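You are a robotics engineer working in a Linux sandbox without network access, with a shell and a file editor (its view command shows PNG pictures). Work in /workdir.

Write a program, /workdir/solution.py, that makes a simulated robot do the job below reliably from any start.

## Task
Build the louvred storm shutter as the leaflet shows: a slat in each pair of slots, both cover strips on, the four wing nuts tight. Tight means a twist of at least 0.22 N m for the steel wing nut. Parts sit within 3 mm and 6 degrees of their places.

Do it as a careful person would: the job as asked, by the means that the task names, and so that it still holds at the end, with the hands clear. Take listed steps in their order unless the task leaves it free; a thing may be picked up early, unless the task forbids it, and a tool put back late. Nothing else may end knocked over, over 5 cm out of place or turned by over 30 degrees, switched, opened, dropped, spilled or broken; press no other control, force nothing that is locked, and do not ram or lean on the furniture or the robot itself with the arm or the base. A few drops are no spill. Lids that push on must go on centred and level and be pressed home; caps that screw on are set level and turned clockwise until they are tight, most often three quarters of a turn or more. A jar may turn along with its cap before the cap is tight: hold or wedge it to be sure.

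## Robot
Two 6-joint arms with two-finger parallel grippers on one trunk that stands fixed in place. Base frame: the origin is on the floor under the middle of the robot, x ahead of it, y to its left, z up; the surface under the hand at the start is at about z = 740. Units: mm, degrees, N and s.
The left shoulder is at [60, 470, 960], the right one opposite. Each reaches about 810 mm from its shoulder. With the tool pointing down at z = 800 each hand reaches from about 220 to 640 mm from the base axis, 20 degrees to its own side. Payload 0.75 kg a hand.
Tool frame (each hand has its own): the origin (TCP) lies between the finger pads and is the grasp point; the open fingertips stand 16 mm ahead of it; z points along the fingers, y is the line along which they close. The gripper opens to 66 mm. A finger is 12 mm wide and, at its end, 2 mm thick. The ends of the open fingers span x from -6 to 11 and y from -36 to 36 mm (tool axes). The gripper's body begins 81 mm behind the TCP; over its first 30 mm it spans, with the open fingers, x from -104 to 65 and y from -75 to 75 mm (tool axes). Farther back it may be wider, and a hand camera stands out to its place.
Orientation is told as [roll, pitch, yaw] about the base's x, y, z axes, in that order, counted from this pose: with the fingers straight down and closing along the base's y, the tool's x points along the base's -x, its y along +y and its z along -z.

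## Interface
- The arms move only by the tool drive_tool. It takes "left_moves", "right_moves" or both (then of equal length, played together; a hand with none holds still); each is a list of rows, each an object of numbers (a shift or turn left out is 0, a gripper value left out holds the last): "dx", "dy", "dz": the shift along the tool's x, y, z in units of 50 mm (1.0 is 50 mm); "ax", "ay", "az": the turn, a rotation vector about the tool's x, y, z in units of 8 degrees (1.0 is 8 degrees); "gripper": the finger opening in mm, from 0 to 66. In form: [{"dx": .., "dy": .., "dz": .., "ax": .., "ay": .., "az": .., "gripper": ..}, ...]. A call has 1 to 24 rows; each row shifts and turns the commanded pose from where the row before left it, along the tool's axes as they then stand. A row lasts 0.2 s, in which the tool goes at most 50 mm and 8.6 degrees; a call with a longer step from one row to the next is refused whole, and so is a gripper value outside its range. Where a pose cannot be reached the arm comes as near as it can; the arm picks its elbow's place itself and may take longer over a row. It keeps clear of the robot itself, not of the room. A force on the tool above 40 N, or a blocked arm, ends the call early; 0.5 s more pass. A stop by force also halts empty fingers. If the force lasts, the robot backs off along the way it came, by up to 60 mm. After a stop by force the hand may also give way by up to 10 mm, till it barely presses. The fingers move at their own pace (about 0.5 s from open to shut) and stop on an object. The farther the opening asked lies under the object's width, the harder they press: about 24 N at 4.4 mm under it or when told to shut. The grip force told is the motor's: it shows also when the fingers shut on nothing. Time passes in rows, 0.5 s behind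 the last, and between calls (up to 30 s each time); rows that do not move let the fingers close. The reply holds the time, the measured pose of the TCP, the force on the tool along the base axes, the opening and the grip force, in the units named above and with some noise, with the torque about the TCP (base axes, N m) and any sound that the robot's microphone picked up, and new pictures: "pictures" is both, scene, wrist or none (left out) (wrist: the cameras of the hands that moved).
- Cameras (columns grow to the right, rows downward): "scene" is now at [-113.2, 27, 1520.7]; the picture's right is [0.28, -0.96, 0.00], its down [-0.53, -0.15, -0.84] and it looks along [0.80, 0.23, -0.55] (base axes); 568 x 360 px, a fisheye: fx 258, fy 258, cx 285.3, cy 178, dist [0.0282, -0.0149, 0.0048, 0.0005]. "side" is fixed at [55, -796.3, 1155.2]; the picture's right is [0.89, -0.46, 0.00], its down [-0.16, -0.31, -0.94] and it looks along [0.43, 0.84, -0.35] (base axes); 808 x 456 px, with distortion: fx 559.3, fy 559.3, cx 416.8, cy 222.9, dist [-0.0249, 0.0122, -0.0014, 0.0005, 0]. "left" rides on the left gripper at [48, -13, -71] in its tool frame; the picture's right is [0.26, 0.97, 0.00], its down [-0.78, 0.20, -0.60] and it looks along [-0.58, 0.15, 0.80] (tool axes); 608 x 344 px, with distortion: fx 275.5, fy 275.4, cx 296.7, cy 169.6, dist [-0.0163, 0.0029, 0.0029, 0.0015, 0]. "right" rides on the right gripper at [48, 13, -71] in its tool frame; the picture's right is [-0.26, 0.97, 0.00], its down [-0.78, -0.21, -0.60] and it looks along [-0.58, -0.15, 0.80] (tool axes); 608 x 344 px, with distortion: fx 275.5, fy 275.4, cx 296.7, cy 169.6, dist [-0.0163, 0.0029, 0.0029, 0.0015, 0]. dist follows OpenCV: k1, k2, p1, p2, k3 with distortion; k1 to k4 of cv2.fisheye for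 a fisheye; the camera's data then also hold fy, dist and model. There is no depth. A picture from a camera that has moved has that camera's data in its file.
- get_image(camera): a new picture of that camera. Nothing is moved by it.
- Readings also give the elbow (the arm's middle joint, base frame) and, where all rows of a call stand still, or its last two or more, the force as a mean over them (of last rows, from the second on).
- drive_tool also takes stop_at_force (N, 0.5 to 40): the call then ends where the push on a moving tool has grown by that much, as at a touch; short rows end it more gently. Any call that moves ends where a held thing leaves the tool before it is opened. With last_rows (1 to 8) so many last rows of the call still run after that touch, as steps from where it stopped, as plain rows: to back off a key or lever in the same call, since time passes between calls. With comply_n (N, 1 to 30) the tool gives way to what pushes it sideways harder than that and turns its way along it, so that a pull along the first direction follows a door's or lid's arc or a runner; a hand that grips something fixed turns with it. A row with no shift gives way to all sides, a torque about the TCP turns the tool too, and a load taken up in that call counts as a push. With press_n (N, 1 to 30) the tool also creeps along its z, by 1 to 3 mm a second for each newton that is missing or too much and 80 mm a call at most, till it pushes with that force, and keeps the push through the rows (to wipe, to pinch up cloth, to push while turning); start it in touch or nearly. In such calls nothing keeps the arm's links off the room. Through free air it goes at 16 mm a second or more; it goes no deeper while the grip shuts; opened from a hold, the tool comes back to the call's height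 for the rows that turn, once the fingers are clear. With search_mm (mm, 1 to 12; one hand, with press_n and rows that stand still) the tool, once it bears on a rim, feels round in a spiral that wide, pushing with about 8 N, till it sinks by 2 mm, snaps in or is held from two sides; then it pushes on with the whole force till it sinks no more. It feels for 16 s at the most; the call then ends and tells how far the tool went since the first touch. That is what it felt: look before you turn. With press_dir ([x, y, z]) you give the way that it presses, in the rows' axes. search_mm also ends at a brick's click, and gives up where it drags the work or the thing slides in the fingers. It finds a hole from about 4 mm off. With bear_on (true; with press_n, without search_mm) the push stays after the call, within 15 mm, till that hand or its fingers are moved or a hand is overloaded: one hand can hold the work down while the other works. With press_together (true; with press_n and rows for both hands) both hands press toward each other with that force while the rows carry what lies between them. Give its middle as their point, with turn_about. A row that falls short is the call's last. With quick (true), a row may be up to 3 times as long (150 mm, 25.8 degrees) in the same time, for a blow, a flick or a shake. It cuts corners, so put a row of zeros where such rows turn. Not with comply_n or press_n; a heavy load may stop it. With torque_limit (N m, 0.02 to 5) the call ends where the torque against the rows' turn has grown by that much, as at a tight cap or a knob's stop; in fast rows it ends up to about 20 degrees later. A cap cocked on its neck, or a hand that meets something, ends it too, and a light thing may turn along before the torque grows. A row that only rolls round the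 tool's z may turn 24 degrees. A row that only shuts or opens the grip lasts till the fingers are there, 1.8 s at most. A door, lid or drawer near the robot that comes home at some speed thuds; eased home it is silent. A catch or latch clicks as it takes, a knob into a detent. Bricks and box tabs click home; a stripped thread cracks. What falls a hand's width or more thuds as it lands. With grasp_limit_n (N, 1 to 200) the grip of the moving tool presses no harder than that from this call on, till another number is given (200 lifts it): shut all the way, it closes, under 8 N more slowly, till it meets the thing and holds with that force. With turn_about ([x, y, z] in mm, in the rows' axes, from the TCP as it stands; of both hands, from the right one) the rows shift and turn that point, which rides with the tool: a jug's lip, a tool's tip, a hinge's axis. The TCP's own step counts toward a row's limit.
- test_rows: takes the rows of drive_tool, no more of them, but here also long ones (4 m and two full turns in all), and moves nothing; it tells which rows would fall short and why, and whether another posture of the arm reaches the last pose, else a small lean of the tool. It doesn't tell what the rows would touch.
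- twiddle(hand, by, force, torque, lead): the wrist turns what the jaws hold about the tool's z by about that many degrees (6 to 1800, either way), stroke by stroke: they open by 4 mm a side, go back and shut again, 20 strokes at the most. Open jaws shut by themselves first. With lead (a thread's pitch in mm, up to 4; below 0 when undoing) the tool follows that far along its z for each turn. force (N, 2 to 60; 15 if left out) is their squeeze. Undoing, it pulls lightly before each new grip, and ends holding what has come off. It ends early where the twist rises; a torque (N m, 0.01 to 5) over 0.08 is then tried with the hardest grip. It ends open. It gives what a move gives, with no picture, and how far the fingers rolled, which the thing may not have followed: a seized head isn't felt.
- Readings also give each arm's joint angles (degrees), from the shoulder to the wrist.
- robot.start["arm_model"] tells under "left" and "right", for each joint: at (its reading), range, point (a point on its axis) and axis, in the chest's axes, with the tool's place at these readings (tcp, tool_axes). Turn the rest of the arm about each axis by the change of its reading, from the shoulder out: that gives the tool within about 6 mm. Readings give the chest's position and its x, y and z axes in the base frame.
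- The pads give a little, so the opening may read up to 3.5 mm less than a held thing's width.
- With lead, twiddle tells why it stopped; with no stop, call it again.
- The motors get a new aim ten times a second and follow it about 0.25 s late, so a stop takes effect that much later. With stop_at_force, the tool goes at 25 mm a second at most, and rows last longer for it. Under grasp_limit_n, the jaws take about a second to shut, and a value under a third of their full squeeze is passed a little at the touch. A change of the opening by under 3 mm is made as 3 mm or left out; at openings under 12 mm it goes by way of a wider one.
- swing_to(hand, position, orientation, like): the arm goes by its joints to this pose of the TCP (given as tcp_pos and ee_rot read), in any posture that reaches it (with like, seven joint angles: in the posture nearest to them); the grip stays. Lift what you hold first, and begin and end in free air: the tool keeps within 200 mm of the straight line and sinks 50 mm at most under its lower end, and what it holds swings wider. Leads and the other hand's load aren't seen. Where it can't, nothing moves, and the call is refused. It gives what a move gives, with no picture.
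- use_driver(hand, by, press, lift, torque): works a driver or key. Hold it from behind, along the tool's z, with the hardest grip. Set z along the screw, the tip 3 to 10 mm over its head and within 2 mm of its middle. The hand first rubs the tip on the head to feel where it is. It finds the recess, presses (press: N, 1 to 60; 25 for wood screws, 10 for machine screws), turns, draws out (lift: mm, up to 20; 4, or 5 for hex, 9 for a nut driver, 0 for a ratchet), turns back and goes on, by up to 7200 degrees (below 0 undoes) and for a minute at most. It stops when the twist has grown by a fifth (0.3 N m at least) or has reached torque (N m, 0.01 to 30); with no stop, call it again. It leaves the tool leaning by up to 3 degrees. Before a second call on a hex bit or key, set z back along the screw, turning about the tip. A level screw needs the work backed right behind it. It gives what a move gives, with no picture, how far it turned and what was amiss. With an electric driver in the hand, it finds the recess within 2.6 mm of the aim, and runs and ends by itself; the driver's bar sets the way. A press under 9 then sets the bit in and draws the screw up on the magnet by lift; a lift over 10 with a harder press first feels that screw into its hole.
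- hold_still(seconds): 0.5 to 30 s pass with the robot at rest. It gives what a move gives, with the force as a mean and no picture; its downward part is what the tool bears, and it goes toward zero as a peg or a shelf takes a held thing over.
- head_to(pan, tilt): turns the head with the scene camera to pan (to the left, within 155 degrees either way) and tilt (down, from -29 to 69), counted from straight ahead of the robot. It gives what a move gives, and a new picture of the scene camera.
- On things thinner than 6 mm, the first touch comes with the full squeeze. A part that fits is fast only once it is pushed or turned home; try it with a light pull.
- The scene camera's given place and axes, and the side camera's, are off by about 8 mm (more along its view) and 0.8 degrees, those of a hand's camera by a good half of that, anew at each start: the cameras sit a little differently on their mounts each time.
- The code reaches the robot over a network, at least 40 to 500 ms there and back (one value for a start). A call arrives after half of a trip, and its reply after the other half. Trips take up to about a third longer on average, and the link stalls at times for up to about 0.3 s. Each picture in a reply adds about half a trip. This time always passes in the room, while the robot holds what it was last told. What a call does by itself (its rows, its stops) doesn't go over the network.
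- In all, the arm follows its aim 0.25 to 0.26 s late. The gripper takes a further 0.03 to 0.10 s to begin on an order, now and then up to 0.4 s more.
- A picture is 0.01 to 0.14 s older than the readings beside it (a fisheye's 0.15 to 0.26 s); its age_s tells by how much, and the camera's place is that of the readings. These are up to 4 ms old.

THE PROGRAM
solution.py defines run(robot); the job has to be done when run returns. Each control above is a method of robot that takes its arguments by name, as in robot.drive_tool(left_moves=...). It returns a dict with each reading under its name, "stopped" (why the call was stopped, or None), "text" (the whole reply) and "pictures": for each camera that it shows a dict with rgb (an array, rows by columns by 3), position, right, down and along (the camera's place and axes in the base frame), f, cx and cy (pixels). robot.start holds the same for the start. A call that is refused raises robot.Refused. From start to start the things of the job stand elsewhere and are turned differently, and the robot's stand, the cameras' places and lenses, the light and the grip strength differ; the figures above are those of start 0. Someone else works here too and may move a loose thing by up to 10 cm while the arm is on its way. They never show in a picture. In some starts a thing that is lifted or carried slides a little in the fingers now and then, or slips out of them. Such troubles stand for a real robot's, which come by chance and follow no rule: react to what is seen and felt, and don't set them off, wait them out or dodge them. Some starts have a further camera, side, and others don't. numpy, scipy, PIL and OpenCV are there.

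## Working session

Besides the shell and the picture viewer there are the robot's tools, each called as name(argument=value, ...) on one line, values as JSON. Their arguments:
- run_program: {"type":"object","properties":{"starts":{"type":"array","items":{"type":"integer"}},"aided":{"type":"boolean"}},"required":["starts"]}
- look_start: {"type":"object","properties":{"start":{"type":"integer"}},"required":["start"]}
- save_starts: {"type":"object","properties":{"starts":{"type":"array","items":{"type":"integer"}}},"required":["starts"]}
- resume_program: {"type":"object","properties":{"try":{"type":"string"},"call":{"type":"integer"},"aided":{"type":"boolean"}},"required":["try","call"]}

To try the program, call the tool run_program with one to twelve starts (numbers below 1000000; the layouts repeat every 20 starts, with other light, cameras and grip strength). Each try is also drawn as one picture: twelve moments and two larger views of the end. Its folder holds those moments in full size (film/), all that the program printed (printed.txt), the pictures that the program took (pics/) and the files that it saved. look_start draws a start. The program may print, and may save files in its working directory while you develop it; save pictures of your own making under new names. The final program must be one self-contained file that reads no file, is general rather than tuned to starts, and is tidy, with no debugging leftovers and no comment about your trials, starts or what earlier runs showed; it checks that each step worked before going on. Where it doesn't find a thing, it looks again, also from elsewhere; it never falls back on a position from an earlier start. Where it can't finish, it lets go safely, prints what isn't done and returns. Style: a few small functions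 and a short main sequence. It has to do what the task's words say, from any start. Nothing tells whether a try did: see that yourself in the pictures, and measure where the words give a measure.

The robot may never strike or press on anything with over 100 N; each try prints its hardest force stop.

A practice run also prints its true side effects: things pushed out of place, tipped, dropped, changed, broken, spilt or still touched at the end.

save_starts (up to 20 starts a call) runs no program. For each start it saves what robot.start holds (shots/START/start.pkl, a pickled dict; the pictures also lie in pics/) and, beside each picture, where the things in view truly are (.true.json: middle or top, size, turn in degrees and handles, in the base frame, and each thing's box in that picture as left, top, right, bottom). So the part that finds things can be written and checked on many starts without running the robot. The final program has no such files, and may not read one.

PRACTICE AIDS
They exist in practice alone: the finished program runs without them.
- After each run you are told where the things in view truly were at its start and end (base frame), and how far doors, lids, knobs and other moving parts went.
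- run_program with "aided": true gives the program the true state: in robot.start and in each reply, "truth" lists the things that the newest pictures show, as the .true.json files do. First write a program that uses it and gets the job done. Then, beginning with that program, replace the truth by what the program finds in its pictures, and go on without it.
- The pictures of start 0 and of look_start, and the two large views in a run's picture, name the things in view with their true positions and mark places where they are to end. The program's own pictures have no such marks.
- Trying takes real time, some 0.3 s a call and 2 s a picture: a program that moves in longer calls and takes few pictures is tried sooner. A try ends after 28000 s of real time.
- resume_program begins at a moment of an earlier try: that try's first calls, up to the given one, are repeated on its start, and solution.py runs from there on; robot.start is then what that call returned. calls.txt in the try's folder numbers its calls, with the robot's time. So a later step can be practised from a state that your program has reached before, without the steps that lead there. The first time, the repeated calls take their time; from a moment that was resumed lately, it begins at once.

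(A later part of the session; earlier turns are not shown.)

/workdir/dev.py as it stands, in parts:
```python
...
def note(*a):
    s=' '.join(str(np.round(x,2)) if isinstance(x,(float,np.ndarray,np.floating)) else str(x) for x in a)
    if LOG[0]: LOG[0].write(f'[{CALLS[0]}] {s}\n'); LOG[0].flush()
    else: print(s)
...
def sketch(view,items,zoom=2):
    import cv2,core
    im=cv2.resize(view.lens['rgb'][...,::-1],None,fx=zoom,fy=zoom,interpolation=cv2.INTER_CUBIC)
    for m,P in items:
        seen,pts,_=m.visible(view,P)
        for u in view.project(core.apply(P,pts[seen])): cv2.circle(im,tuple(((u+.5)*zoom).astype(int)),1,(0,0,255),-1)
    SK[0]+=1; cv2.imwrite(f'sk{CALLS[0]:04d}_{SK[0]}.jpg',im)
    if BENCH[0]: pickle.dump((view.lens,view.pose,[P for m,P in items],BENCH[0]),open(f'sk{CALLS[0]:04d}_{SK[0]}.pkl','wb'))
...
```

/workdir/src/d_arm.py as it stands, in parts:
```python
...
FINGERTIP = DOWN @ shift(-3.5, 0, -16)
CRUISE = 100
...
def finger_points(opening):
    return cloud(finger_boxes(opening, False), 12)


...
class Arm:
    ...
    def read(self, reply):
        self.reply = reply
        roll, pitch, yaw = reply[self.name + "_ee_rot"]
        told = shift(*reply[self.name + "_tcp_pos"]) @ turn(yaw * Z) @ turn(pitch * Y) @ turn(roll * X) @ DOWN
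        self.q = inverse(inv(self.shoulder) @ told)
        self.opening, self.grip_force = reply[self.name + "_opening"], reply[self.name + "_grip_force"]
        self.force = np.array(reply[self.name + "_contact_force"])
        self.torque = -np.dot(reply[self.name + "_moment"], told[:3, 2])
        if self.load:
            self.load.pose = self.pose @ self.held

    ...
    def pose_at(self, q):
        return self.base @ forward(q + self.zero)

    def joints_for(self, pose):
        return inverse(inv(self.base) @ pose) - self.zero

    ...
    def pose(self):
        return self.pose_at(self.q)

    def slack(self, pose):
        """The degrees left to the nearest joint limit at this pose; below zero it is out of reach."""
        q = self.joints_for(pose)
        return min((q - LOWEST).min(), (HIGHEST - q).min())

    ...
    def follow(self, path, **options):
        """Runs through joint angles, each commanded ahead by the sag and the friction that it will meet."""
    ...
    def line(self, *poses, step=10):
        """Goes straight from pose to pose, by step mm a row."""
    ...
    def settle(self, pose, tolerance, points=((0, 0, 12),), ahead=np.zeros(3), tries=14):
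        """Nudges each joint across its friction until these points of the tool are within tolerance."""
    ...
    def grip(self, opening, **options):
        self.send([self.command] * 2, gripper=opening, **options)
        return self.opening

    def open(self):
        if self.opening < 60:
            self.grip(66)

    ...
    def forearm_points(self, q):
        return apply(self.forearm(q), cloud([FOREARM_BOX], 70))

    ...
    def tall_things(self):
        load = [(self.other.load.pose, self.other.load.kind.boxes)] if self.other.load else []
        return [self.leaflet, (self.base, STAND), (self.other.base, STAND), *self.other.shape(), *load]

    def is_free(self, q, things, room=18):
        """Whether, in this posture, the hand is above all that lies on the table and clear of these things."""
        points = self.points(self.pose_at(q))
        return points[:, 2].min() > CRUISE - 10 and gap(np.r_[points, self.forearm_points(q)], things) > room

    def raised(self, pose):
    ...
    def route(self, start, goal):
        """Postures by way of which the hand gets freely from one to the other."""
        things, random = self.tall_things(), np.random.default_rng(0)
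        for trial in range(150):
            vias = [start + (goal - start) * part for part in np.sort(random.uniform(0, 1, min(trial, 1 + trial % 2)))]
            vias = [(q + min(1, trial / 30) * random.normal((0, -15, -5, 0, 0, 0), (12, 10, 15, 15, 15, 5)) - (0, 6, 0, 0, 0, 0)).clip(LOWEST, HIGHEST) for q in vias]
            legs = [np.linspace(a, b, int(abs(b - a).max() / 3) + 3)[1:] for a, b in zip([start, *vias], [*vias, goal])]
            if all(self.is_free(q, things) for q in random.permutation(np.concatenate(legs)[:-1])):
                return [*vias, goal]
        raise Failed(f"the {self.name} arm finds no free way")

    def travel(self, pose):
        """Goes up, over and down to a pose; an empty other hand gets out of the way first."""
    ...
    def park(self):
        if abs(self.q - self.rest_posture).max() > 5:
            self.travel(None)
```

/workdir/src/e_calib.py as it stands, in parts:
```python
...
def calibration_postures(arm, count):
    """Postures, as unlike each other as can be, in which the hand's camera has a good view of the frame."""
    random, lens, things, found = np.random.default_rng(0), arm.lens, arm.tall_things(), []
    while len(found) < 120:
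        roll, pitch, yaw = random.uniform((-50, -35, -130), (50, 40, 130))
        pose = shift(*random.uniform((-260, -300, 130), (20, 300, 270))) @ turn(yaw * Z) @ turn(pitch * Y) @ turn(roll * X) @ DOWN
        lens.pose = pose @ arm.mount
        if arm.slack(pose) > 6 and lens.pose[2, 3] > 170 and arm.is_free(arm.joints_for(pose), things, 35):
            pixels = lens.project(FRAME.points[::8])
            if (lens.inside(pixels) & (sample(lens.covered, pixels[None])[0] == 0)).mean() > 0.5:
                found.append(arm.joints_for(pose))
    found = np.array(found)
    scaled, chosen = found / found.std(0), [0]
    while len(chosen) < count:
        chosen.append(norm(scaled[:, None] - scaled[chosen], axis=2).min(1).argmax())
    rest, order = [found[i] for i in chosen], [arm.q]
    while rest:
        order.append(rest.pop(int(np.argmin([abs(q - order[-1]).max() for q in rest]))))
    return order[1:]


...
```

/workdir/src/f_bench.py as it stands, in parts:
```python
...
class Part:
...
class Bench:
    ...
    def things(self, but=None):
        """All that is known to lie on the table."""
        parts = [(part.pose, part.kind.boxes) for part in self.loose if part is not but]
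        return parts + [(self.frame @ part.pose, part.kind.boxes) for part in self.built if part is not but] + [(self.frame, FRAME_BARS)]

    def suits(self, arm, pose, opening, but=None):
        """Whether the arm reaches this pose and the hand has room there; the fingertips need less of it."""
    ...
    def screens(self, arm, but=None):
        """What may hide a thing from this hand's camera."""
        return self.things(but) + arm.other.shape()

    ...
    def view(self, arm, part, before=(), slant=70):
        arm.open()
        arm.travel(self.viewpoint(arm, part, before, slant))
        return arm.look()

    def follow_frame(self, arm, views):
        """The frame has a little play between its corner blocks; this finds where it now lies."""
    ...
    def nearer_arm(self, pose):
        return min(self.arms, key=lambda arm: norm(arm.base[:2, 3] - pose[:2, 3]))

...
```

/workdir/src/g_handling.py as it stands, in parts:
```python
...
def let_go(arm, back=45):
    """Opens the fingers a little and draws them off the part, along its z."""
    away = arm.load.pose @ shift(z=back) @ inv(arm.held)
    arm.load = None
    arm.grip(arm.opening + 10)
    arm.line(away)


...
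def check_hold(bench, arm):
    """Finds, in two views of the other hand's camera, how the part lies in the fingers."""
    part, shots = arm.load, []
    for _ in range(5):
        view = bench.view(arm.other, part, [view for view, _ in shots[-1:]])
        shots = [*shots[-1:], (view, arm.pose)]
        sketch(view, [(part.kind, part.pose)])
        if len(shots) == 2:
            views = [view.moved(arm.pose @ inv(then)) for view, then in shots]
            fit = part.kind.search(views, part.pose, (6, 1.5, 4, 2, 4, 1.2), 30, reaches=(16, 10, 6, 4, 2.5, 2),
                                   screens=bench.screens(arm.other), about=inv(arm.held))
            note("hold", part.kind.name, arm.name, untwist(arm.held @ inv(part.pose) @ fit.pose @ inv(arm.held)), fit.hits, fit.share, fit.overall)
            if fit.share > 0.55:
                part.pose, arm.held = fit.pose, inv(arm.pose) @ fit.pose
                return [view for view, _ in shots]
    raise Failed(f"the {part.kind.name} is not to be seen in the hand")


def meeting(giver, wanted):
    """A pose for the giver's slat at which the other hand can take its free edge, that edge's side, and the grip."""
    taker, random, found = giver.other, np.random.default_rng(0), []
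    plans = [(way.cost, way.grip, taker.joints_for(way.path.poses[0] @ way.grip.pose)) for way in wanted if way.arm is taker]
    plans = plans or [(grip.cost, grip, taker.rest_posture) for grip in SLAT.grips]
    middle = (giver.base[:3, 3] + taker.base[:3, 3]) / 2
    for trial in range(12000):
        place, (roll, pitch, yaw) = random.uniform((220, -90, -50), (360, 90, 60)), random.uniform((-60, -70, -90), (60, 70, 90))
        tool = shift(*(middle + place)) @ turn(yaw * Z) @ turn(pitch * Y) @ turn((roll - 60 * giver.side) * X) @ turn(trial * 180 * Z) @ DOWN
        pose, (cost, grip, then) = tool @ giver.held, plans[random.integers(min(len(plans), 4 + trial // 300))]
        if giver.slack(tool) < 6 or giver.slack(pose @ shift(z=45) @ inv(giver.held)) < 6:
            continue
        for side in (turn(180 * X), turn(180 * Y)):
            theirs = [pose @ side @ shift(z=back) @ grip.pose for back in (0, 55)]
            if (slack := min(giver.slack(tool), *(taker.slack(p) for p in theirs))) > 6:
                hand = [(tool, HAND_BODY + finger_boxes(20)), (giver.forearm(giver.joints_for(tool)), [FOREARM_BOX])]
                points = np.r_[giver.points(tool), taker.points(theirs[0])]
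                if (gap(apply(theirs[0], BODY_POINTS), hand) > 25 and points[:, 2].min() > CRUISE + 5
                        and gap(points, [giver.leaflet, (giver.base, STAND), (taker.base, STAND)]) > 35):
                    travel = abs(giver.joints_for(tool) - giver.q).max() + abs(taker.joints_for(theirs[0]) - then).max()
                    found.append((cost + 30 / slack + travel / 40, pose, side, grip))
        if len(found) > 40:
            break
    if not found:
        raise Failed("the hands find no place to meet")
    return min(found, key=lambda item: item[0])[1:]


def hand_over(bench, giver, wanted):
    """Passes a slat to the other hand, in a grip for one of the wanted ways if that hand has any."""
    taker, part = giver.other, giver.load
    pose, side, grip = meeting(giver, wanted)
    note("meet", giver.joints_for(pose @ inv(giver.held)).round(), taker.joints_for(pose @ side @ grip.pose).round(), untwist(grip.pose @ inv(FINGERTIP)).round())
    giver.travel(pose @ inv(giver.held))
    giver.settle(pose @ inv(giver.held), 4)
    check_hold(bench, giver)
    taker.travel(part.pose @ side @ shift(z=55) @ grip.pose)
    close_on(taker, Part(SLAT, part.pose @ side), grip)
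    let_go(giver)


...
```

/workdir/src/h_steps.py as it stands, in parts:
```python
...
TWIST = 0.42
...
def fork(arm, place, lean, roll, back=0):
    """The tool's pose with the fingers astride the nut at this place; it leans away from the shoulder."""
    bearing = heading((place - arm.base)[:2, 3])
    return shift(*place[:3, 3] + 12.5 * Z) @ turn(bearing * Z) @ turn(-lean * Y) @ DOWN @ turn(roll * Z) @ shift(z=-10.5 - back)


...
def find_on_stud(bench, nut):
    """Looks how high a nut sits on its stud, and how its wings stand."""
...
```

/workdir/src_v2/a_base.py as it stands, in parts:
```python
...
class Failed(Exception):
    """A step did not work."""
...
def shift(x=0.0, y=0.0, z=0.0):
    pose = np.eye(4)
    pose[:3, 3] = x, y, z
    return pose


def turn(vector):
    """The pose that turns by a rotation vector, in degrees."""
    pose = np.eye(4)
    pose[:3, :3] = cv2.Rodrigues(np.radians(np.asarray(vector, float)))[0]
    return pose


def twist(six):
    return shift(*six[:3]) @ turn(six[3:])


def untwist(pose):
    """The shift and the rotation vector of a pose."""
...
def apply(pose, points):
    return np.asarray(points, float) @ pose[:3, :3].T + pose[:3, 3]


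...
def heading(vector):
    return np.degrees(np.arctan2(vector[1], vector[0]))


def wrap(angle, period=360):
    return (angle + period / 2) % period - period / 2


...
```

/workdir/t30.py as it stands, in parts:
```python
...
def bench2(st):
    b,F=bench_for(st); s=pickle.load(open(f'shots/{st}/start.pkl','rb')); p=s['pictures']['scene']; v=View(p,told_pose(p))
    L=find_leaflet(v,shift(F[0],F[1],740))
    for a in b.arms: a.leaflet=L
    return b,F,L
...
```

```bash
cd /workdir && cat src/h_steps.py src/z_main.py dev.py solution.py
```

```text
# ---------------------------------------------------------------- the steps

TWIST = 0.42


def carry(arm, *poses, step=3):
    arm.line(*(pose @ inv(arm.held) for pose in poses), step=step)
    note("carry", untwist(inv(poses[-1]) @ arm.load.pose), arm.force)


def is_seated(bench, part, spread, slant):
    """Whether a part shows within 2.5 mm of its place in the frame."""
    arm, views = bench.nearer_arm(part.pose), []
    for _ in range(2):
        views = [bench.view(arm, part, views, slant)]
        bench.follow_frame(arm, views)
        fit = part.kind.fit(views, bench.frame @ part.pose, spread, (6, 4, 2.5, 2), bench.screens(arm, part))
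        note("seated", part.kind.name, untwist(inv(bench.frame @ part.pose) @ fit.pose), fit.hits, fit.overall)
        sketch(views[0], [(part.kind, fit.pose)])
        if fit.overall > 0.6 and part.kind.apart(fit.pose, bench.frame @ part.pose) < 2.5:
            return True
    return False


def release_home(bench, arm, seat, depth, spread, slant):
    """Lets the held part slide to its seat, and helps it with the shut fingers if it sticks."""
    part, way = Part(arm.load.kind, seat), arm.load.pose
    pushed = shift(*(bench.frame @ seat - way)[:3, 3]) @ way
    above, home = (pushed @ shift(z=depth + z) @ inv(arm.held) for z in (45, -3))
    let_go(arm)
    bench.built.append(part)
    for _ in range(3):
        if is_seated(bench, part, spread, slant):
            return
        note("NOT SEATED")
        arm.grip(0)
        arm.travel(above)
        arm.settle(above, 1)
        arm.line(home, above, step=4)
    bench.built.remove(part)
    raise Failed(f"the {part.kind.name} does not sit in its place")


def slat_paths(seat):
    """One end dips into its slot and leans on the slot's end; then the other end follows. The fingers stop short of the seat.
    The aim is a little low, since the slots' lower lips guide the slat in."""
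    def at(end, aside, back, tilt):
        corner = shift(99 * end, 0, -24)
        return seat @ shift(aside * end, -1.2 if back > 40 else 0, back) @ corner @ turn(tilt * end * Y) @ inv(corner)

    return [Path([at(end, *stage) @ turn(flip * Z) for stage in ((-2.5, 90, 3.5), (-2.5, 60, 3.5), (-2.5, 46, 3.5), (4, 46, 3.5), (3.5, 44, 0), (1, short, 0))], short - 25)
            for end in (1, -1) for short in (25, 30, 35) for flip in (0, 180)]


def strip_paths(x):
    """A strip that the arm cannot reach when level is rolled towards the robot."""
    return [Path([shift(x, 0, STUD_TOP + z) @ turn(-roll * Y) @ turn(yaw * Z) for z in (20, 2.5, -6 if roll else -19)], roll)
            for roll in (0, 6, 12, 17, 22) for yaw in (90, -90)]


def fit_slat(bench, slot):
    seat = shift(0, slot, 23.3) @ turn(45 * X)
    arm, (start, mouth, dipped, leaning, level, end) = line_up(bench, SLAT, slat_paths(seat))
    ok = steady(arm, mouth, 1)
    note("mouth", ok, untwist(inv(mouth) @ arm.load.pose))
    for stage in ((dipped,), (leaning, level), (end,)):
        carry(arm, *stage, step=2.5)
        if SLAT.apart(arm.load.pose, stage[-1]) > 9:
            break
    else:
        check_hold(bench, arm)
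        note("in", untwist(inv(end) @ arm.load.pose))
        if SLAT.apart(arm.load.pose, end) < 9:
            return release_home(bench, arm, seat, 17, (0.3, 0.3, 3, 0.3, 1, 0.1), 25)
    carry(arm, arm.load.pose @ shift(z=25), start, step=6)
    raise Failed("the slat does not enter its slots")


def feel_for(arm, mouth, stride):
    """Holds the part over its mouth, then over places round it, one after the other."""
    for angle in (None, None, 0, 120, 240, 60, 180, 300):
        pose = mouth if angle is None else shift(*turn(angle * Z)[:3, 0] * stride) @ mouth
        ok = steady(arm, pose, 0.6)
        note("mouth", angle, ok, untwist(inv(pose) @ arm.load.pose))
        yield pose


def fit_strip(bench, x):
    arm, (start, mouth, end) = line_up(bench, STRIP, strip_paths(x))
    for pose in feel_for(arm, mouth, 0.9):
        carry(arm, shift(z=-9) @ pose, step=2.5)
        if (pose - arm.load.pose)[2, 3] > 5.5:
            carry(arm, end)
            check_hold(bench, arm)
            note("in", untwist(inv(end) @ arm.load.pose))
            if STRIP.apart(arm.load.pose, end) < 6:
                return release_home(bench, arm, shift(x, 0, FRAME_TOP) @ turn(90 * Z), 9.5, (1, 1, 3, 3, 1, 0.3), 70)
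            break
    carry(arm, shift(z=25) @ arm.load.pose, start, step=6)
    raise Failed("the cover strip does not go onto its studs")


def nut_paths(stud):
    """The nut comes down on its stud and is turned a little, to catch the thread."""
    return [Path([shift(*stud, STUD_TOP + z) @ turn((yaw - spin) * Z) for z, spin in ((22, 0), (2.5, 0), (0, 30))]) for yaw in range(0, 360, 10)]


def start_nut(bench, stud):
    arm, (start, mouth, _) = line_up(bench, NUT, nut_paths(stud))
    for pose in feel_for(arm, mouth, 1.5):
        pressed = [shift(z=-6) @ pose @ turn(-spin * Z) for spin in range(0, 31, 5)]
        carry(arm, pressed[0], step=2)
        carry(arm, *pressed[1:])
        low = arm.load.pose
        carry(arm, shift(z=9) @ pressed[-1])
        note("pull", (arm.load.pose - low)[2, 3], low[2, 3])
        if (arm.load.pose - low)[2, 3] < 2.5 and low[2, 3] < STUD_TOP + 2:
            carry(arm, low)
            nut = Part(NUT, shift(*stud, STUD_TOP - 1) @ turn(heading((inv(bench.frame) @ low)[:2, 0]) * Z))
            let_go(arm)
            bench.built.append(nut)
            return nut
    carry(arm, start)
    raise Failed("the wing nut does not catch its thread")


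def fork(arm, place, lean, roll, back=0):
    """The tool's pose with the fingers astride the nut at this place; it leans away from the shoulder."""
    bearing = heading((place - arm.base)[:2, 3])
    return shift(*place[:3, 3] + 12.5 * Z) @ turn(bearing * Z) @ turn(-lean * Y) @ DOWN @ turn(roll * Z) @ shift(z=-10.5 - back)


def fork_way(bench, place):
    """The arm that can roll its fingers round a nut with the least lean, and that lean."""
    for lean, arm in itertools.product(range(45), bench.arms):
        poses = [fork(arm, place, lean, roll, back) for roll in range(-160, 76, 47) for back in (0, 25)]
        if all(arm.slack(pose) > 3 and gap(apply(pose, BODY_POINTS), [arm.leaflet]) > 10 for pose in poses):
            return arm, lean
    raise Failed("no hand can turn the wing nut")


def find_on_stud(bench, nut):
    """Looks how high a nut sits on its stud, and how its wings stand."""
    arm, views = bench.nearer_arm(nut.pose), []
    for _ in range(3):
        views = [bench.view(arm, nut, views, 50)]
        bench.follow_frame(arm, views)
        fits = [NUT.fit(views, bench.frame @ nut.pose @ turn(yaw * Z), (0.7, 0.7, 3, 0.5, 0.5, 10), (8, 5, 3, 2.5), bench.screens(arm, nut))
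                for yaw in range(0, 180, 15)]
        fit = max(fits, key=lambda fit: fit.hits)
        seen = inv(bench.frame) @ fit.pose
        note("on stud", untwist(inv(nut.pose) @ seen), seen[2, 3], fit.hits, fit.share, fit.overall)
        sketch(views[0], [(NUT, fit.pose)])
        if fit.share > 0.6 and norm((seen - nut.pose)[:2, 3]) < 2.5:
            nut.pose = shift(*nut.pose[:2, 3], np.clip(seen[2, 3], STRIP_TOP, STUD_TOP)) @ turn(heading(seen[:2, 0]) * Z)
            return
    bench.built.remove(nut)
    raise Failed("the wing nut is not on its stud")


def stroke(arm, at, roll):
    """Sets the fingers astride the nut, rolls them on, and lifts them off; returns their roll then and the twist that they met."""
    arm.settle(at(roll, 25), 2)
    arm.line(at(roll), step=5)
    arm.settle(at(roll), 1.5, tries=4)
    e = untwist(inv(at(roll)) @ arm.pose)
    free = arm.follow([arm.joints_for(at(r)) for r in np.arange(roll + 8, 80, 8)], torque_limit=0.12)
    roll, torque = untwist(inv(at(0)) @ arm.pose)[5], 0
    note("stroke", e, free, roll, arm.torque, arm.force, arm.opening, untwist(inv(at(0)) @ arm.pose)[:3])
    while not free and roll < 110 and torque < TWIST:
        roll += 2
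        arm.follow([arm.joints_for(at(roll))])
        torque = 0.5 * (torque + arm.torque)
        note("  twist", roll, arm.q[5], arm.torque, arm.force, arm.opening, arm.grip_force, untwist(inv(at(0)) @ arm.pose)[:3])
    if not free:
        arm.grip(31)
    roll = max(roll - 52, -165)
    arm.line(at(roll), at(roll, 25))
    if not free:
        arm.grip(24)
    return roll, torque


def tighten(bench, nut):
    """Spins a nut down by its wings, half a turn to a stroke, until it resists with the twist that is wanted."""
    arm, lean = fork_way(bench, bench.frame @ nut.pose)
    roll = heading((bench.frame @ nut.pose - arm.base)[:2, 3]) - heading(nut.pose[:2, 0])
    note("fork", arm.name, lean, roll)
    arm.grip(24)
    arm.travel(fork(arm, bench.frame @ nut.pose, lean, wrap(roll + 70, 180) - 70, 25))
    for _ in range(17):
        at, roll = functools.partial(fork, arm, bench.frame @ nut.pose, lean), wrap(roll + 70, 180) - 70
        arm.follow([arm.joints_for(at(roll, 25))])
        roll, torque = stroke(arm, at, roll)
        nut.pose[2, 3] = max(STRIP_TOP, nut.pose[2, 3] - 0.625)
        if torque >= TWIST:
            return
    raise Failed("the wing nut does not get tight")


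def fit_nut(bench, stud):
    nut = next((part for part in bench.built if norm(part.pose[:2, 3] - stud) < 1), None) or start_nut(bench, stud)
    find_on_stud(bench, nut)
    tighten(bench, nut)
    find_on_stud(bench, nut)
    if nut.pose[2, 3] > STRIP_TOP + 2.5:
        raise Failed("the wing nut is not down on the strip")


def prepare(bench, robot):
    """Finds the frame, and then where the hands truly are."""
    for arm in bench.arms:
        arm.follow([arm.rest_posture], gripper=66)
    view, frame = find_frame(robot)
    leaflet = find_leaflet(view, frame)
    for arm in bench.arms:
        arm.base, arm.leaflet = inv(frame) @ arm.shoulder, leaflet
    for arm in bench.arms:
        calibrate(arm)


def persist(bench, step, place):
    """Tries a step until it works; with empty hands, each new try begins with a new look at the table."""
    for tries_left in range(5, -1, -1):
        try:
            if tries_left < 5 and not any(arm.load for arm in bench.arms):
                bench.survey()
            return step(bench, place)
        except Failed as trouble:
            note("FAILED", step.__name__, place, trouble)
            if not tries_left:
                raise
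"""Development helpers: joins the source parts, logs, checkpoints."""
import glob, pickle, sys, os, types, numpy as np
np.set_printoptions(suppress=True, linewidth=170, precision=2)
LOG=[None]; CALLS=[0]
def note(*a):
    s=' '.join(str(np.round(x,2)) if isinstance(x,(float,np.ndarray,np.floating)) else str(x) for x in a)
    if LOG[0]: LOG[0].write(f'[{CALLS[0]}] {s}\n'); LOG[0].flush()
    else: print(s)
def load():
    m=types.ModuleType('core'); m.note=note; m.sketch=sketch; sys.modules['core']=m
    for f in sorted(glob.glob('/workdir/src/*.py')): exec(compile(open(f).read(),f,'exec'),m.__dict__)
    m.View.__getstate__=lambda v:{'lens':v.lens,'pose':v.pose}
    def vcopy(v):
        w=object.__new__(m.View); w.__dict__.update(v.__dict__); return w
    m.View.__copy__=vcopy
    m.View.__setstate__=lambda v,d:v.__init__(d['lens'],d['pose'])
    m.Kind.__getstate__=lambda k:{'name':k.name}
    return m
class Spy:
    def __init__(s,robot,calls=0):
        s._r=robot; s.start=robot.start; s.Refused=robot.Refused; CALLS[0]=calls; LOG[0]=open('log.txt','w'); s.last=robot.start
    def __getattr__(s,n):
        def f(**k):
            CALLS[0]+=1; r=getattr(s._r,n)(**k)
            if 'left_tcp_pos' in r: s.last=r
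            if r.get('stopped'): note('STOP',n,r['stopped'])
            if 'sound' in r or 'heard' in r: note('SOUND',r.get('sound'),r.get('heard'))
            return r
        return f
    def __getstate__(s): return {}
    def __setstate__(s,d): pass
def save(name,obj):
    BENCH[0]=obj
    pickle.dump((CALLS[0],obj),open(name+'.pkl','wb')); note('checkpoint',name,CALLS[0])
def restore(path): return pickle.load(open(path,'rb'))
SK=[0]; BENCH=[None]
def sketch(view,items,zoom=2):
    import cv2,core
    im=cv2.resize(view.lens['rgb'][...,::-1],None,fx=zoom,fy=zoom,interpolation=cv2.INTER_CUBIC)
    for m,P in items:
        seen,pts,_=m.visible(view,P)
        for u in view.project(core.apply(P,pts[seen])): cv2.circle(im,tuple(((u+.5)*zoom).astype(int)),1,(0,0,255),-1)
    SK[0]+=1; cv2.imwrite(f'sk{CALLS[0]:04d}_{SK[0]}.jpg',im)
    if BENCH[0]: pickle.dump((view.lens,view.pose,[P for m,P in items],BENCH[0]),open(f'sk{CALLS[0]:04d}_{SK[0]}.pkl','wb'))
def relink(b,robot=None):
    import core
    K={k.name:k for k in vars(core).values() if isinstance(k,core.Kind)}
    for a in b.arms:
        a.robot=robot
        if hasattr(a,'bias'): a.command=a.command-a.bias; del a.bias
    for p in b.loose+b.built+[a.load for a in b.arms if a.load]: p.kind=K[p.kind.name]
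    return b
def resume(robot,name):
    t=robot.start['time']
    for f in sorted(glob.glob(f'/workdir/runs/*/{name}.pkl'),reverse=True):
        n,b=restore(f)
        if any(abs(a.reply['time']-t)<1.5 and np.allclose(a.reply['left_tcp_pos'],robot.start['left_tcp_pos'],atol=1.5) for a in b.arms):
            for a in b.arms:
                if not hasattr(a,'lens'):
                    import core; from t20 import pic; a.lens=core.View(pic(sorted(glob.glob(os.path.dirname(f)+f'/pics/*{a.name}.png'))[0]),None)
            robot=Spy(robot,n); BENCH[0]=b; note('resumed',f); return robot,relink(b,robot),os.path.dirname(f)
    raise SystemExit('no checkpoint')
def trace():
    import core
    out=open('trace.txt','w'); send=core.Arm.send
    def f(a,commands,gripper=None,**o):
        goal=commands[-1]+core.sag(commands[-1]); r=send(a,commands,gripper,**o); p=a.pose
        out.write(f"[{CALLS[0]}] {a.name[0]} n{len(commands)} g{gripper} q{np.round(a.q,2)} e{np.round(a.q-goal,2)} p{np.round(p[:3,3],1)} low{a.points(p)[:,2].min():.0f} F{a.force} M{a.reply[a.name+'_moment']} o{a.opening}\n".replace('  ',' ').replace('  ',' ')); out.flush(); return r
    core.Arm.send=f

def _lens_state(v):
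    return {k:x for k,x in v.__dict__.items() if k not in ('rgb',)}
import sys,pickle,traceback; sys.path.insert(0,'/workdir')
import dev; from dev import note,sketch
c=dev.load(); from core import *
def run(robot):
    name='prepare'
    try:
        robot=dev.Spy(robot,0); dev.trace(); b=Bench(robot)
        prepare(b,robot); b.survey()
        note('found',[sum(p.kind is k for p in b.loose) for k in (SLAT,STRIP,NUT)])
        dev.save('surveyed',b)
        steps=[(f'slat{i}',fit_slat,s) for i,s in enumerate(SLOTS)]+[(f'strip{i}',fit_strip,x) for i,x in enumerate((108,-108))]+[(f'nut{i}',fit_nut,s) for i,s in enumerate(STUDS)]
        for name,f,p in steps:
            persist(b,f,p); dev.save(name,b)
        for a in b.arms: a.park()
        print('done')
    except Exception: note(traceback.format_exc()); print('EXCEPTION',name)
```

```bash
cd /workdir && ls runs | tail -20 && grep -H "DROP" runs/*/log.txt | head -30; cat t31.py t33.py | head -80
```

```text
020_start2
020_start4
021_start4
022_start0
022_start12
022_start18
022_start2
023_start18
024_start0
024_start1
024_start10
024_start11
024_start2
024_start3
024_start4
024_start5
024_start6
024_start7
024_start8
024_start9
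runs/022_start18/log.txt:[320] DROP wing nut right [ 94.   111.97  86.54]
runs/024_start0/log.txt:[280] DROP slat left [ 12.77 330.93 144.14]
runs/024_start5/log.txt:[1034] DROP wing nut right [ -37.57 -409.47  117.54]
from ana import *
def state(run,call):
    f=[f for f in sorted(glob.glob(f'{run}/sk*.pkl')) if int(f.split('/')[-1][2:6])<=call][-1]
    b=dev.relink(pickle.load(open(f,'rb'))[3])
    for a in b.arms:
        a.q=q_at(run,call,a.name[0])
        for l in open(f'{run}/trace.txt'):
            m=re.match(r'\[(\d+)\] (.) .* o([\d.]+)',l)
            if int(m[1])<=call and m[2]==a.name[0]: a.opening=float(m[3])
    return b
if __name__=='__main__':
  for run,call in (('runs/024_start4',322),('runs/024_start0',413),('runs/024_start10',878)):
    b=state(run,call); part=b.right.load; b.right.load=None
    if '10' in run: b.left.load=part; b.left.held=inv(b.left.pose)@part.pose
    for a in b.arms:
        pts=np.r_[a.points(a.pose),a.forearm_points(a.q)]
        print(run,a.name,a.q,a.pose[:3,3],a.opening,[round(gap(pts,[t])) for t in a.tall_things()])
        try: print('  route',len(a.route(a.raised(a.pose),a.rest_posture)))
        except Failed as e: print('  ',e)
# collects pairs of views of held nuts
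from ana import *
def pairs(runs,word='hold wing'):
    for run in runs:
        files=sorted(glob.glob(run+'/sk*.pkl')); calls=[int(f.split('/')[-1][2:6]) for f in files]
        for l in open(run+'/log.txt'):
            if word in l:
                n=int(l[1:l.index(']')]); i=max(k for k,c in enumerate(calls) if c==n)
                (n1,v1,P1,b1),(n2,v2,P2,b2)=[shots(run,f.split('/')[-1][2:-4])[0] for f in files[i-1:i+1]]
                a1,a2=[[a for a in b.arms if a.load][0] for b in (b1,b2)]
                yield run[-2:]+n2,[v1.moved(a2.pose@inv(a1.pose)),v2],P2[0],b2,a2
if __name__=='__main__':
    data=list(pairs([f'runs/024_start{s}' for s in (1,2,3,5,6,7,8,11)])); ims=[]
    keep=[(n,[(v.lens,v.pose,v.covered) for v in vs],P,b.screens(a.other),a.held,a.shape()) for n,vs,P,b,a in data]
    pickle.dump(keep,open('nutholds.pkl','wb'))
    for name,views,P,b,arm in data:
        fit=NUT.fit(views,P,(2,1,2,1,2,1),(6,4,2.5,2),b.screens(arm.other),about=inv(arm.held))
        if fit.share<0.75: continue
        for v in views:
            eye=unit(apply(inv(fit.pose),v.pose[:3,3]))
            if abs(eye[1])>0.78:
                x,z=np.meshgrid(np.arange(-24,24,.1),np.arange(24,-8,-.1))
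                im=sample(v.lens['rgb'],v.project(apply(fit.pose,np.stack([x,x*0+1.75*np.sign(eye[1]),z],-1))))[...,::-1].copy()
                im[40::50,::4]=(0,0,255); im[::4,40::50]=(0,0,255); ims.append(im)
    print(len(ims)); ims=ims[:9]
    while len(ims)%3: ims.append(ims[0]*0)
    cv2.imwrite('v/a.png',np.vstack([np.hstack(ims[i:i+3]) for i in range(0,len(ims),3)]))
```

```bash
cd /workdir && cp -r src src_v3 && python - <<'EOF'
import re
def sub(f,a,b,n=1):
    s=open(f).read(); assert s.count(a)>=1,(f,a); open(f,'w').write(s.replace(a,b) if n==0 else s.replace(a,b,n))
sub('src/d_arm.py','''    def is_free(self, q, things, room=18):
        """Whether, in this posture, the hand is above all that lies on the table and clear of these things."""
        points = self.points(self.pose_at(q))
        return points[:, 2].min() > CRUISE - 10 and gap(np.r_[points, self.forearm_points(q)], things) > room
''','''    def room(self, q, things):
        """The arm's distance from these things in this posture; none unless it is above all that lies on the table."""
        points = self.points(self.pose_at(q))
        return gap(np.r_[points, self.forearm_points(q)], things) if points[:, 2].min() > CRUISE - 10 else 0
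''')
sub('src/d_arm.py','''        things, random = self.tall_things(), np.random.default_rng(0)
        for trial in range(150):
''','''        things, random = self.tall_things(), np.random.default_rng(0)
        least = np.clip(min(self.room(start, things), self.room(goal, things)) - 1, 3, 18)
        for trial in range(300):
''')
sub('src/d_arm.py','''            if all(self.is_free(q, things) for q in''','''            if all(self.room(q, things) > (18 if trial < 100 else least) for q in''')
sub('src/e_calib.py','arm.is_free(arm.joints_for(pose), things, 35)','arm.room(arm.joints_for(pose), things) > 35')
sub('src/g_handling.py','''                part.pose, arm.held = fit.pose, inv(arm.pose) @ fit.pose
                return [view for view, _ in shots]
''','''                part.pose, arm.held = fit.pose, inv(arm.pose) @ fit.pose
                arm.other.park()
                return [view for view, _ in shots]
''')
sub('src/g_handling.py','''giver.slack(pose @ shift(z=45) @ inv(giver.held)) < 6''','''giver.slack(pose @ shift(z=65) @ inv(giver.held)) < 6''')
sub('src/g_handling.py','''    let_go(giver)
''','''    let_go(giver, 65)
''')
s=open('src/h_steps.py').read()
i,j=s.index('def fork(arm'),s.index('def fit_nut')
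new='''def find_on_stud(bench, nut):
    """Looks whether a nut sits on its stud, and how high."""
    arm, views = bench.nearer_arm(nut.pose), []
    for _ in range(4):
        views = [*views[-1:], bench.view(arm, nut, views[-1:], 60)]
        if len(views) == 2:
            bench.follow_frame(arm, views)
            fits = [NUT.fit(views, bench.frame @ nut.pose @ turn(yaw * Z), (0.7, 0.7, 3, 1, 1, 10), (8, 5, 3, 2.5), bench.screens(arm, nut))
                    for yaw in range(0, 180, 15)]
            fit = max(fits, key=lambda fit: fit.hits)
            seen = inv(bench.frame) @ fit.pose
            note("on stud", untwist(inv(nut.pose) @ seen), seen[2, 3], fit.hits, fit.share, fit.overall)
            sketch(views[1], [(NUT, fit.pose)])
            if fit.share > 0.6 and norm((seen - nut.pose)[:2, 3]) < 2.5:
                nut.pose = shift(*nut.pose[:2, 3], np.clip(seen[2, 3], STRIP_TOP, STUD_TOP)) @ turn(heading(seen[:2, 0]) * Z)
                return
    bench.built.remove(nut)
    raise Failed("the wing nut is not on its stud")


def astride(place, lean, flip, yaw):
    """The tool's pose with a finger on either side of the stud at this place."""
    return shift(*place[:2, 3], STRIP_TOP + 14) @ turn(yaw * Z) @ turn(lean * Y) @ shift(z=-12) @ turn(flip * Z) @ FINGERTIP


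def swing_for(bench, nut):
    """The arm that can swing farthest round a nut, its tool's pose for a yaw, and the first and the last yaw."""
    found = []
    for arm, lean, flip in itertools.product(bench.arms, range(0, 50, 7), (0, 180)):
        at, first, before = functools.partial(astride, bench.frame @ nut.pose, lean, flip), None, None
        for yaw in range(360, -360, -10):
            q = arm.joints_for(at(yaw))
            if not (arm.slack(at(yaw)) > 3 and bench.suits(arm, at(yaw), 54, nut)):
                first = None
            elif first is None or abs(q - before).max() > 25:
                first = yaw
            else:
                found.append((min(first - yaw, 280) - lean + min(arm.slack(at(first)), arm.slack(at(yaw)), 20) / 4, arm, at, first, yaw))
            before = q
    if not found:
        raise Failed("no hand can turn the wing nut")
    return max(found, key=lambda item: item[0])[1:]


def stroke(arm, at, yaw, last):
    """Pinches the nut and swings it clockwise, slowly once it resists; returns the last yaw and the greatest twist."""
    arm.settle(at(yaw), 1.5, tries=4)
    arm.grip(0)
    note("pinch", untwist(inv(at(yaw)) @ arm.pose), arm.opening, arm.torque, arm.force)
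    most = 0
    while yaw > last + 4 and most < TWIST:
        if arm.torque < 0.15:
            arm.follow([arm.joints_for(at(angle)) for angle in np.arange(yaw - 3, last, -7)], torque_limit=0.12)
            yaw = min(yaw - 4, yaw + wrap(heading((arm.pose @ inv(at(yaw)))[:2, 0]) + 150) - 150)
        else:
            yaw -= 2
            arm.follow([arm.joints_for(at(yaw))])
        most = max(most, arm.torque)
        note("  swing", yaw, untwist(inv(at(yaw)) @ arm.pose), arm.opening, arm.grip_force, arm.torque, arm.force)
    arm.grip(54)
    return yaw, most


def tighten(bench, nut):
    """Turns a nut down, stroke by stroke, until it resists with the twist that is wanted."""
    arm, at, first, last = swing_for(bench, nut)
    note("swing", arm.name, at.args[1:], first, last)
    arm.grip(54)
    arm.travel(shift(z=40) @ at(first))
    arm.settle(shift(z=40) @ at(first), 2)
    arm.line(at(first), step=5)
    for _ in range(40):
        yaw, most = stroke(arm, at, first, last)
        if most >= TWIST:
            return arm.line(shift(z=40) @ at(yaw))
        arm.follow([arm.joints_for(at(angle)) for angle in np.linspace(yaw, first, 12)])
    arm.line(shift(z=40) @ arm.pose)
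    raise Failed("the wing nut does not get tight")


'''
s=s[:i]+new+s[j:]
s=s.replace('STRIP_TOP + 2.5:\n        raise Failed("the wing nut is not down','STRIP_TOP + 3.5:\n        raise Failed("the wing nut is not down')
open('src/h_steps.py','w').write(s)
sub('src/d_arm.py','''self.torque = -np.dot(reply[self.name + "_moment"], told[:3, 2])''','''self.torque = reply[self.name + "_moment"][2]''')
EOF
cat t30.py | head -30; cat t22.py | head -40
```

```text
from t22 import *
dev.LOG[0]=open('/dev/null','w')
def bench2(st):
    b,F=bench_for(st); s=pickle.load(open(f'shots/{st}/start.pkl','rb')); p=s['pictures']['scene']; v=View(p,told_pose(p))
    L=find_leaflet(v,shift(F[0],F[1],740))
    for a in b.arms: a.leaflet=L
    return b,F,L
if __name__=='__main__':
  for st in map(int,sys.argv[1:]):
    b,F,L=bench2(st); out=[]
    b.loose=[p for p in b.loose if p.kind is NUT]
    for p in b.loose:
        w=next(ways(b,[approach(p)],all_options(b.arms,NUT)),None)
        sl=max(min(a.slack(P@g.pose) for P in approach(p).poses) for a,g in all_options(b.arms,NUT))
        out.append(f"({p.pose[0,3]+F[0]:.0f},{p.pose[1,3]+F[1]:.0f},{heading(p.pose[:2,0]):.0f}) "+(f'{w.arm.name[0]}{w.cost:.0f}' if w else f'NOPICK slack {sl:.0f}'))
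    print(st,F[:2],L is not BEHIND_THE_FRAME,untwist(L[0])[[0,1,5]].round(),' '.join(out),flush=True)
# offline: which ways exist in each layout
import dev,pickle,sys,time,json,glob; c=dev.load(); from core import *
from truth import truth
def bench_for(st):
    class R: start=pickle.load(open(f'shots/{st}/start.pkl','rb'))
    b=Bench(R); T=truth(st)
    F=[t for f in glob.glob(f'shots/{st}/pics/*.true.json') for t in json.load(open(f))['things'] if 'frame' in t['name']][0]['centre']
    for a in b.arms: a.base=shift(-F[0],-F[1],-740)@a.shoulder; a.q=a.rest_posture
    for n,p,yaw in T:
        k=SLAT if 'louvre' in n else STRIP if 'strip' in n else NUT if 'nut' in n else None
        if k: b.loose.append(Part(k,shift(p[0],p[1])@turn(yaw*Z)@k.rests[0][0]))
    return b,F
def plan(b,kind,paths):
    opts=all_options(b.arms,kind); src=[approach(p) for p in b.loose if p.kind is kind]
    pl=list(ways(b,paths,opts))
    if not pl: return 'NONE',None
    w=next(ways(b,src,options_of(pl)),None)
    if w:
        p=[x for x in pl if x.arm is w.arm and x.grip is w.grip][0]
        return f'{w.arm.name[0]}{p.cost:.0f}/{pl[0].arm.name[0]}{pl[0].cost:.0f}'+(f'r{p.path.cost}' if p.path.cost else ''),w.path.part
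    w=next(ways(b,src,opts),None)
    if not w: return 'NOPICK',None
    return f'{w.arm.name[0]}{w.cost:.0f}>{pl[0].arm.name[0]}{pl[0].cost:.0f}'+(f'r{pl[0].path.cost}' if pl[0].path.cost else ''),w.path.part
if __name__=='__main__':
  for st in map(int,sys.argv[1:]):
    b,F=bench_for(st); out=[]; t=time.time()
    for slot in SLOTS:
        seat = shift(0, slot, 23.3) @ turn(45 * X)
        s,p=plan(b,SLAT,slat_paths(seat)); out.append(s)
        if p: b.loose.remove(p)
        b.built.append(Part(SLAT,seat))
    for x in (108,-108):
        s,p=plan(b,STRIP,strip_paths(x)); out.append('| '+s)
        if p: b.loose.remove(p)
    print(st,F[:2],' '.join(out),f'{time.time()-t:.0f}s',flush=True)
```

```bash
cd /workdir && export OMP_NUM_THREADS=1 OPENBLAS_NUM_THREADS=1 && cat > t34.py <<'EOF'
from t30 import *
for st in map(int,sys.argv[1:]):
    b,F,L=bench2(st); b.loose=[]; t=time.time()
    b.built=[Part(SLAT,shift(0,s,23.3)@turn(45*X)) for s in SLOTS]+[Part(STRIP,shift(x,0,FRAME_TOP)@turn(90*Z)) for x in (108,-108)]
    out=[]
    for s in STUDS:
        n=Part(NUT,shift(*s,62.5)); b.built.append(n)
        try:
            arm,at,f,l=swing_for(b,n); out.append(f'{arm.name[0]} lean{at.args[1]} f{at.args[2]} {f}..{l} ({f-l})')
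        except Failed: out.append('NONE')
    print(st,F[:2],' | '.join(out),f'{time.time()-t:.0f}s',flush=True)
EOF
(python t34.py 0 1 2 3 4 5 6 > /tmp/a1.txt &  python t34.py 7 10 11 12 15 17 19 > /tmp/a2.txt; wait); cat /tmp/a1.txt /tmp/a2.txt
```

```text
0 [490.0, 100.0] l lean0 f0 140..-150 (290) | r lean42 f180 -110..-170 (60) | l lean0 f180 310..30 (280) | r lean0 f180 360..80 (280) 7s
1 [440.0, 100.0] l lean0 f0 140..-140 (280) | r lean35 f180 270..180 (90) | l lean0 f0 120..-160 (280) | r lean0 f180 360..80 (280) 9s
2 [540.0, -50.0] l lean42 f180 170..130 (40) | r lean35 f180 250..160 (90) | l lean0 f0 120..-160 (280) | r lean0 f180 360..80 (280) 6s
3 [440.0, 50.0] l lean0 f0 130..-150 (280) | r lean28 f180 280..160 (120) | l lean0 f0 120..-160 (280) | r lean0 f180 360..80 (280) 8s
4 [390.0, 50.0] l lean0 f0 130..-150 (280) | r lean0 f180 360..80 (280) | l lean0 f0 110..-170 (280) | r lean0 f180 360..80 (280) 10s
5 [440.0, -50.0] l lean28 f180 -160..-280 (120) | r lean0 f180 360..60 (300) | l lean0 f0 110..-170 (280) | r lean0 f180 360..80 (280) 9s
6 [490.0, -100.0] l lean42 f180 170..110 (60) | r lean0 f180 360..50 (310) | r lean0 f180 360..80 (280) | r lean0 f180 360..80 (280) 7s
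7 [440.0, -100.0] l lean35 f180 180..90 (90) | r lean0 f180 360..80 (280) | r lean0 f180 360..80 (280) | r lean0 f180 360..80 (280) 9s
10 [490.0, 50.0] l lean21 f180 220..80 (140) | r lean35 f180 260..180 (80) | l lean0 f0 120..-160 (280) | r lean0 f180 360..80 (280) 7s
11 [490.0, -50.0] l lean35 f180 180..100 (80) | r lean21 f180 280..140 (140) | l lean0 f0 110..-170 (280) | r lean0 f180 360..80 (280) 7s
12 [440.0, 0.0] l lean14 f180 220..60 (160) | r lean14 f180 300..140 (160) | l lean0 f0 110..-170 (280) | r lean0 f180 360..80 (280) 8s
15 [390.0, -50.0] l lean0 f0 120..-200 (320) | r lean0 f180 360..80 (280) | l lean0 f0 100..-180 (280) | r lean0 f180 360..80 (280) 10s
17 [390.0, 100.0] l lean0 f0 130..-150 (280) | r lean28 f180 -70..-200 (130) | l lean0 f0 120..-160 (280) | r lean0 f180 360..80 (280) 10s
19 [540.0, 50.0] l lean35 f180 200..110 (90) | r lean42 f180 230..190 (40) | l lean0 f0 130..-150 (280) | r lean0 f180 360..80 (280) 6s
```

```bash
cd /workdir && export OMP_NUM_THREADS=1 OPENBLAS_NUM_THREADS=1 && cat > t35.py <<'EOF'
from t30 import *
for st,k,an in ((2,0,0),(0,1,1)):
    b,F,L=bench2(st); b.loose=[]; t=time.time()
    b.built=[Part(SLAT,shift(0,s,23.3)@turn(45*X)) for s in SLOTS]+[Part(STRIP,shift(x,0,FRAME_TOP)@turn(90*Z)) for x in (108,-108)]
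    n=Part(NUT,shift(*STUDS[k],62.5)); arm=b.arms[an]
    for lean in range(35,62,4):
      for flip in (0,180):
        at=functools.partial(astride,n.pose,lean,flip)
        ys=range(60,300,5)
        print(lean,'%3d'%flip,''.join('.' if arm.slack(at(y))<0 else ',' if arm.slack(at(y))<1.5 else '#' if b.suits(arm,at(y),54,n) else 'x' for y in ys), round(apply(at(0),BODY_POINTS)[:,2].min()), round(apply(at(0),finger_points(54))[:,2].min(),1), arm.joints_for(at(150 if an==0 else 220)).round())
EOF
python t35.py
```

```text
35   0 ..............###..##,.......................... 83 56.6 [-35.  65.  36.   4.  44. 173.]
35 180 ...............,###,............................ 91 56.6 [-35.  68.  30.   4.  47.  -7.]
39   0 ............#####.,####......................... 72 56.8 [-35.  62.  44.   6.  35. 171.]
39 180 .............#########,......................... 84 56.8 [-35.  63.  41.   5.  37.  -8.]
43   0 ...........######.######........................ 62 57.1 [-35.  60.  51.   8.  27. 169.]
43 180 ............###########,........................ 78 57.1 [-35.  61.  48.   7.  29. -10.]
47   0 ..........,######.######,....................... 52 57.5 [-35.  58.  56.  12.  19. 165.]
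47 180 ...........#############,....................... 71 57.5 [-35.  59.  53.  11.  21. -14.]
51   0 ..........#####,....xxxxx....................... 42 57.9 [-35.  57.  60.  20.  13. 157.]
51 180 ..........,#####...,#####....................... 65 57.9 [-35.  58.  58.  18.  14. -20.]
55   0 ..........#####.....,xxxx....................... 31 58.3 [-36.  57.  63.  43.   7. 134.]
55 180 ..........#####.....,####....................... 58 58.3 [-35.  57.  62.  36.   8. -39.]
59   0 ..........#####.....,xxxx,...................... 21 58.8 [-36.  57.  66. 111.   5.  66.]
59 180 ..........#####.....,####....................... 52 58.8 [-36.  57.  65.  96.   5. -99.]
35   0 ...........................####,.,####.......... 83 56.6 [ 40.  61.  44.   0.  40. 180.]
35 180 ...........................,#########,.......... 91 56.6 [40. 63. 39.  0. 43. -0.]
39   0 ..........................######.######......... 72 56.8 [ 40.  59.  51.   0.  32. 180.]
39 180 ..........................#############......... 84 56.8 [40. 60. 47.  0. 34. -0.]
43   0 .........................#######.#######........ 62 57.1 [ 40.  57.  56.   0.  24. 180.]
43 180 .........................###############........ 78 57.1 [40. 58. 54.  0. 26. -0.]
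47   0 ........................,######,.,######,....... 52 57.5 [ 40.  56.  61.   0.  16. 180.]
47 180 .........................###############........ 71 57.5 [40. 56. 59.  0. 18. -0.]
51   0 ........................xxxxxx.....######....... 42 57.9 [ 40.  55.  65.   1.   9. 179.]
51 180 ........................######.....#####,....... 65 57.9 [40. 55. 63.  0. 11. -1.]
55   0 ........................xxxxx,.....,#####....... 31 58.3 [ 40.  55.  68.   2.   3. 178.]
55 180 ........................#####,.....,#####....... 58 58.3 [40. 55. 66.  1.  4. -1.]
59   0 ........................xxxxx,.....,#####....... 21 58.8 [ 40.  55.  70. 179.   4.   1.]
59 180 ........................#####,.....,#####....... 52 58.8 [  40.   55.   69.  178.    3. -178.]
```

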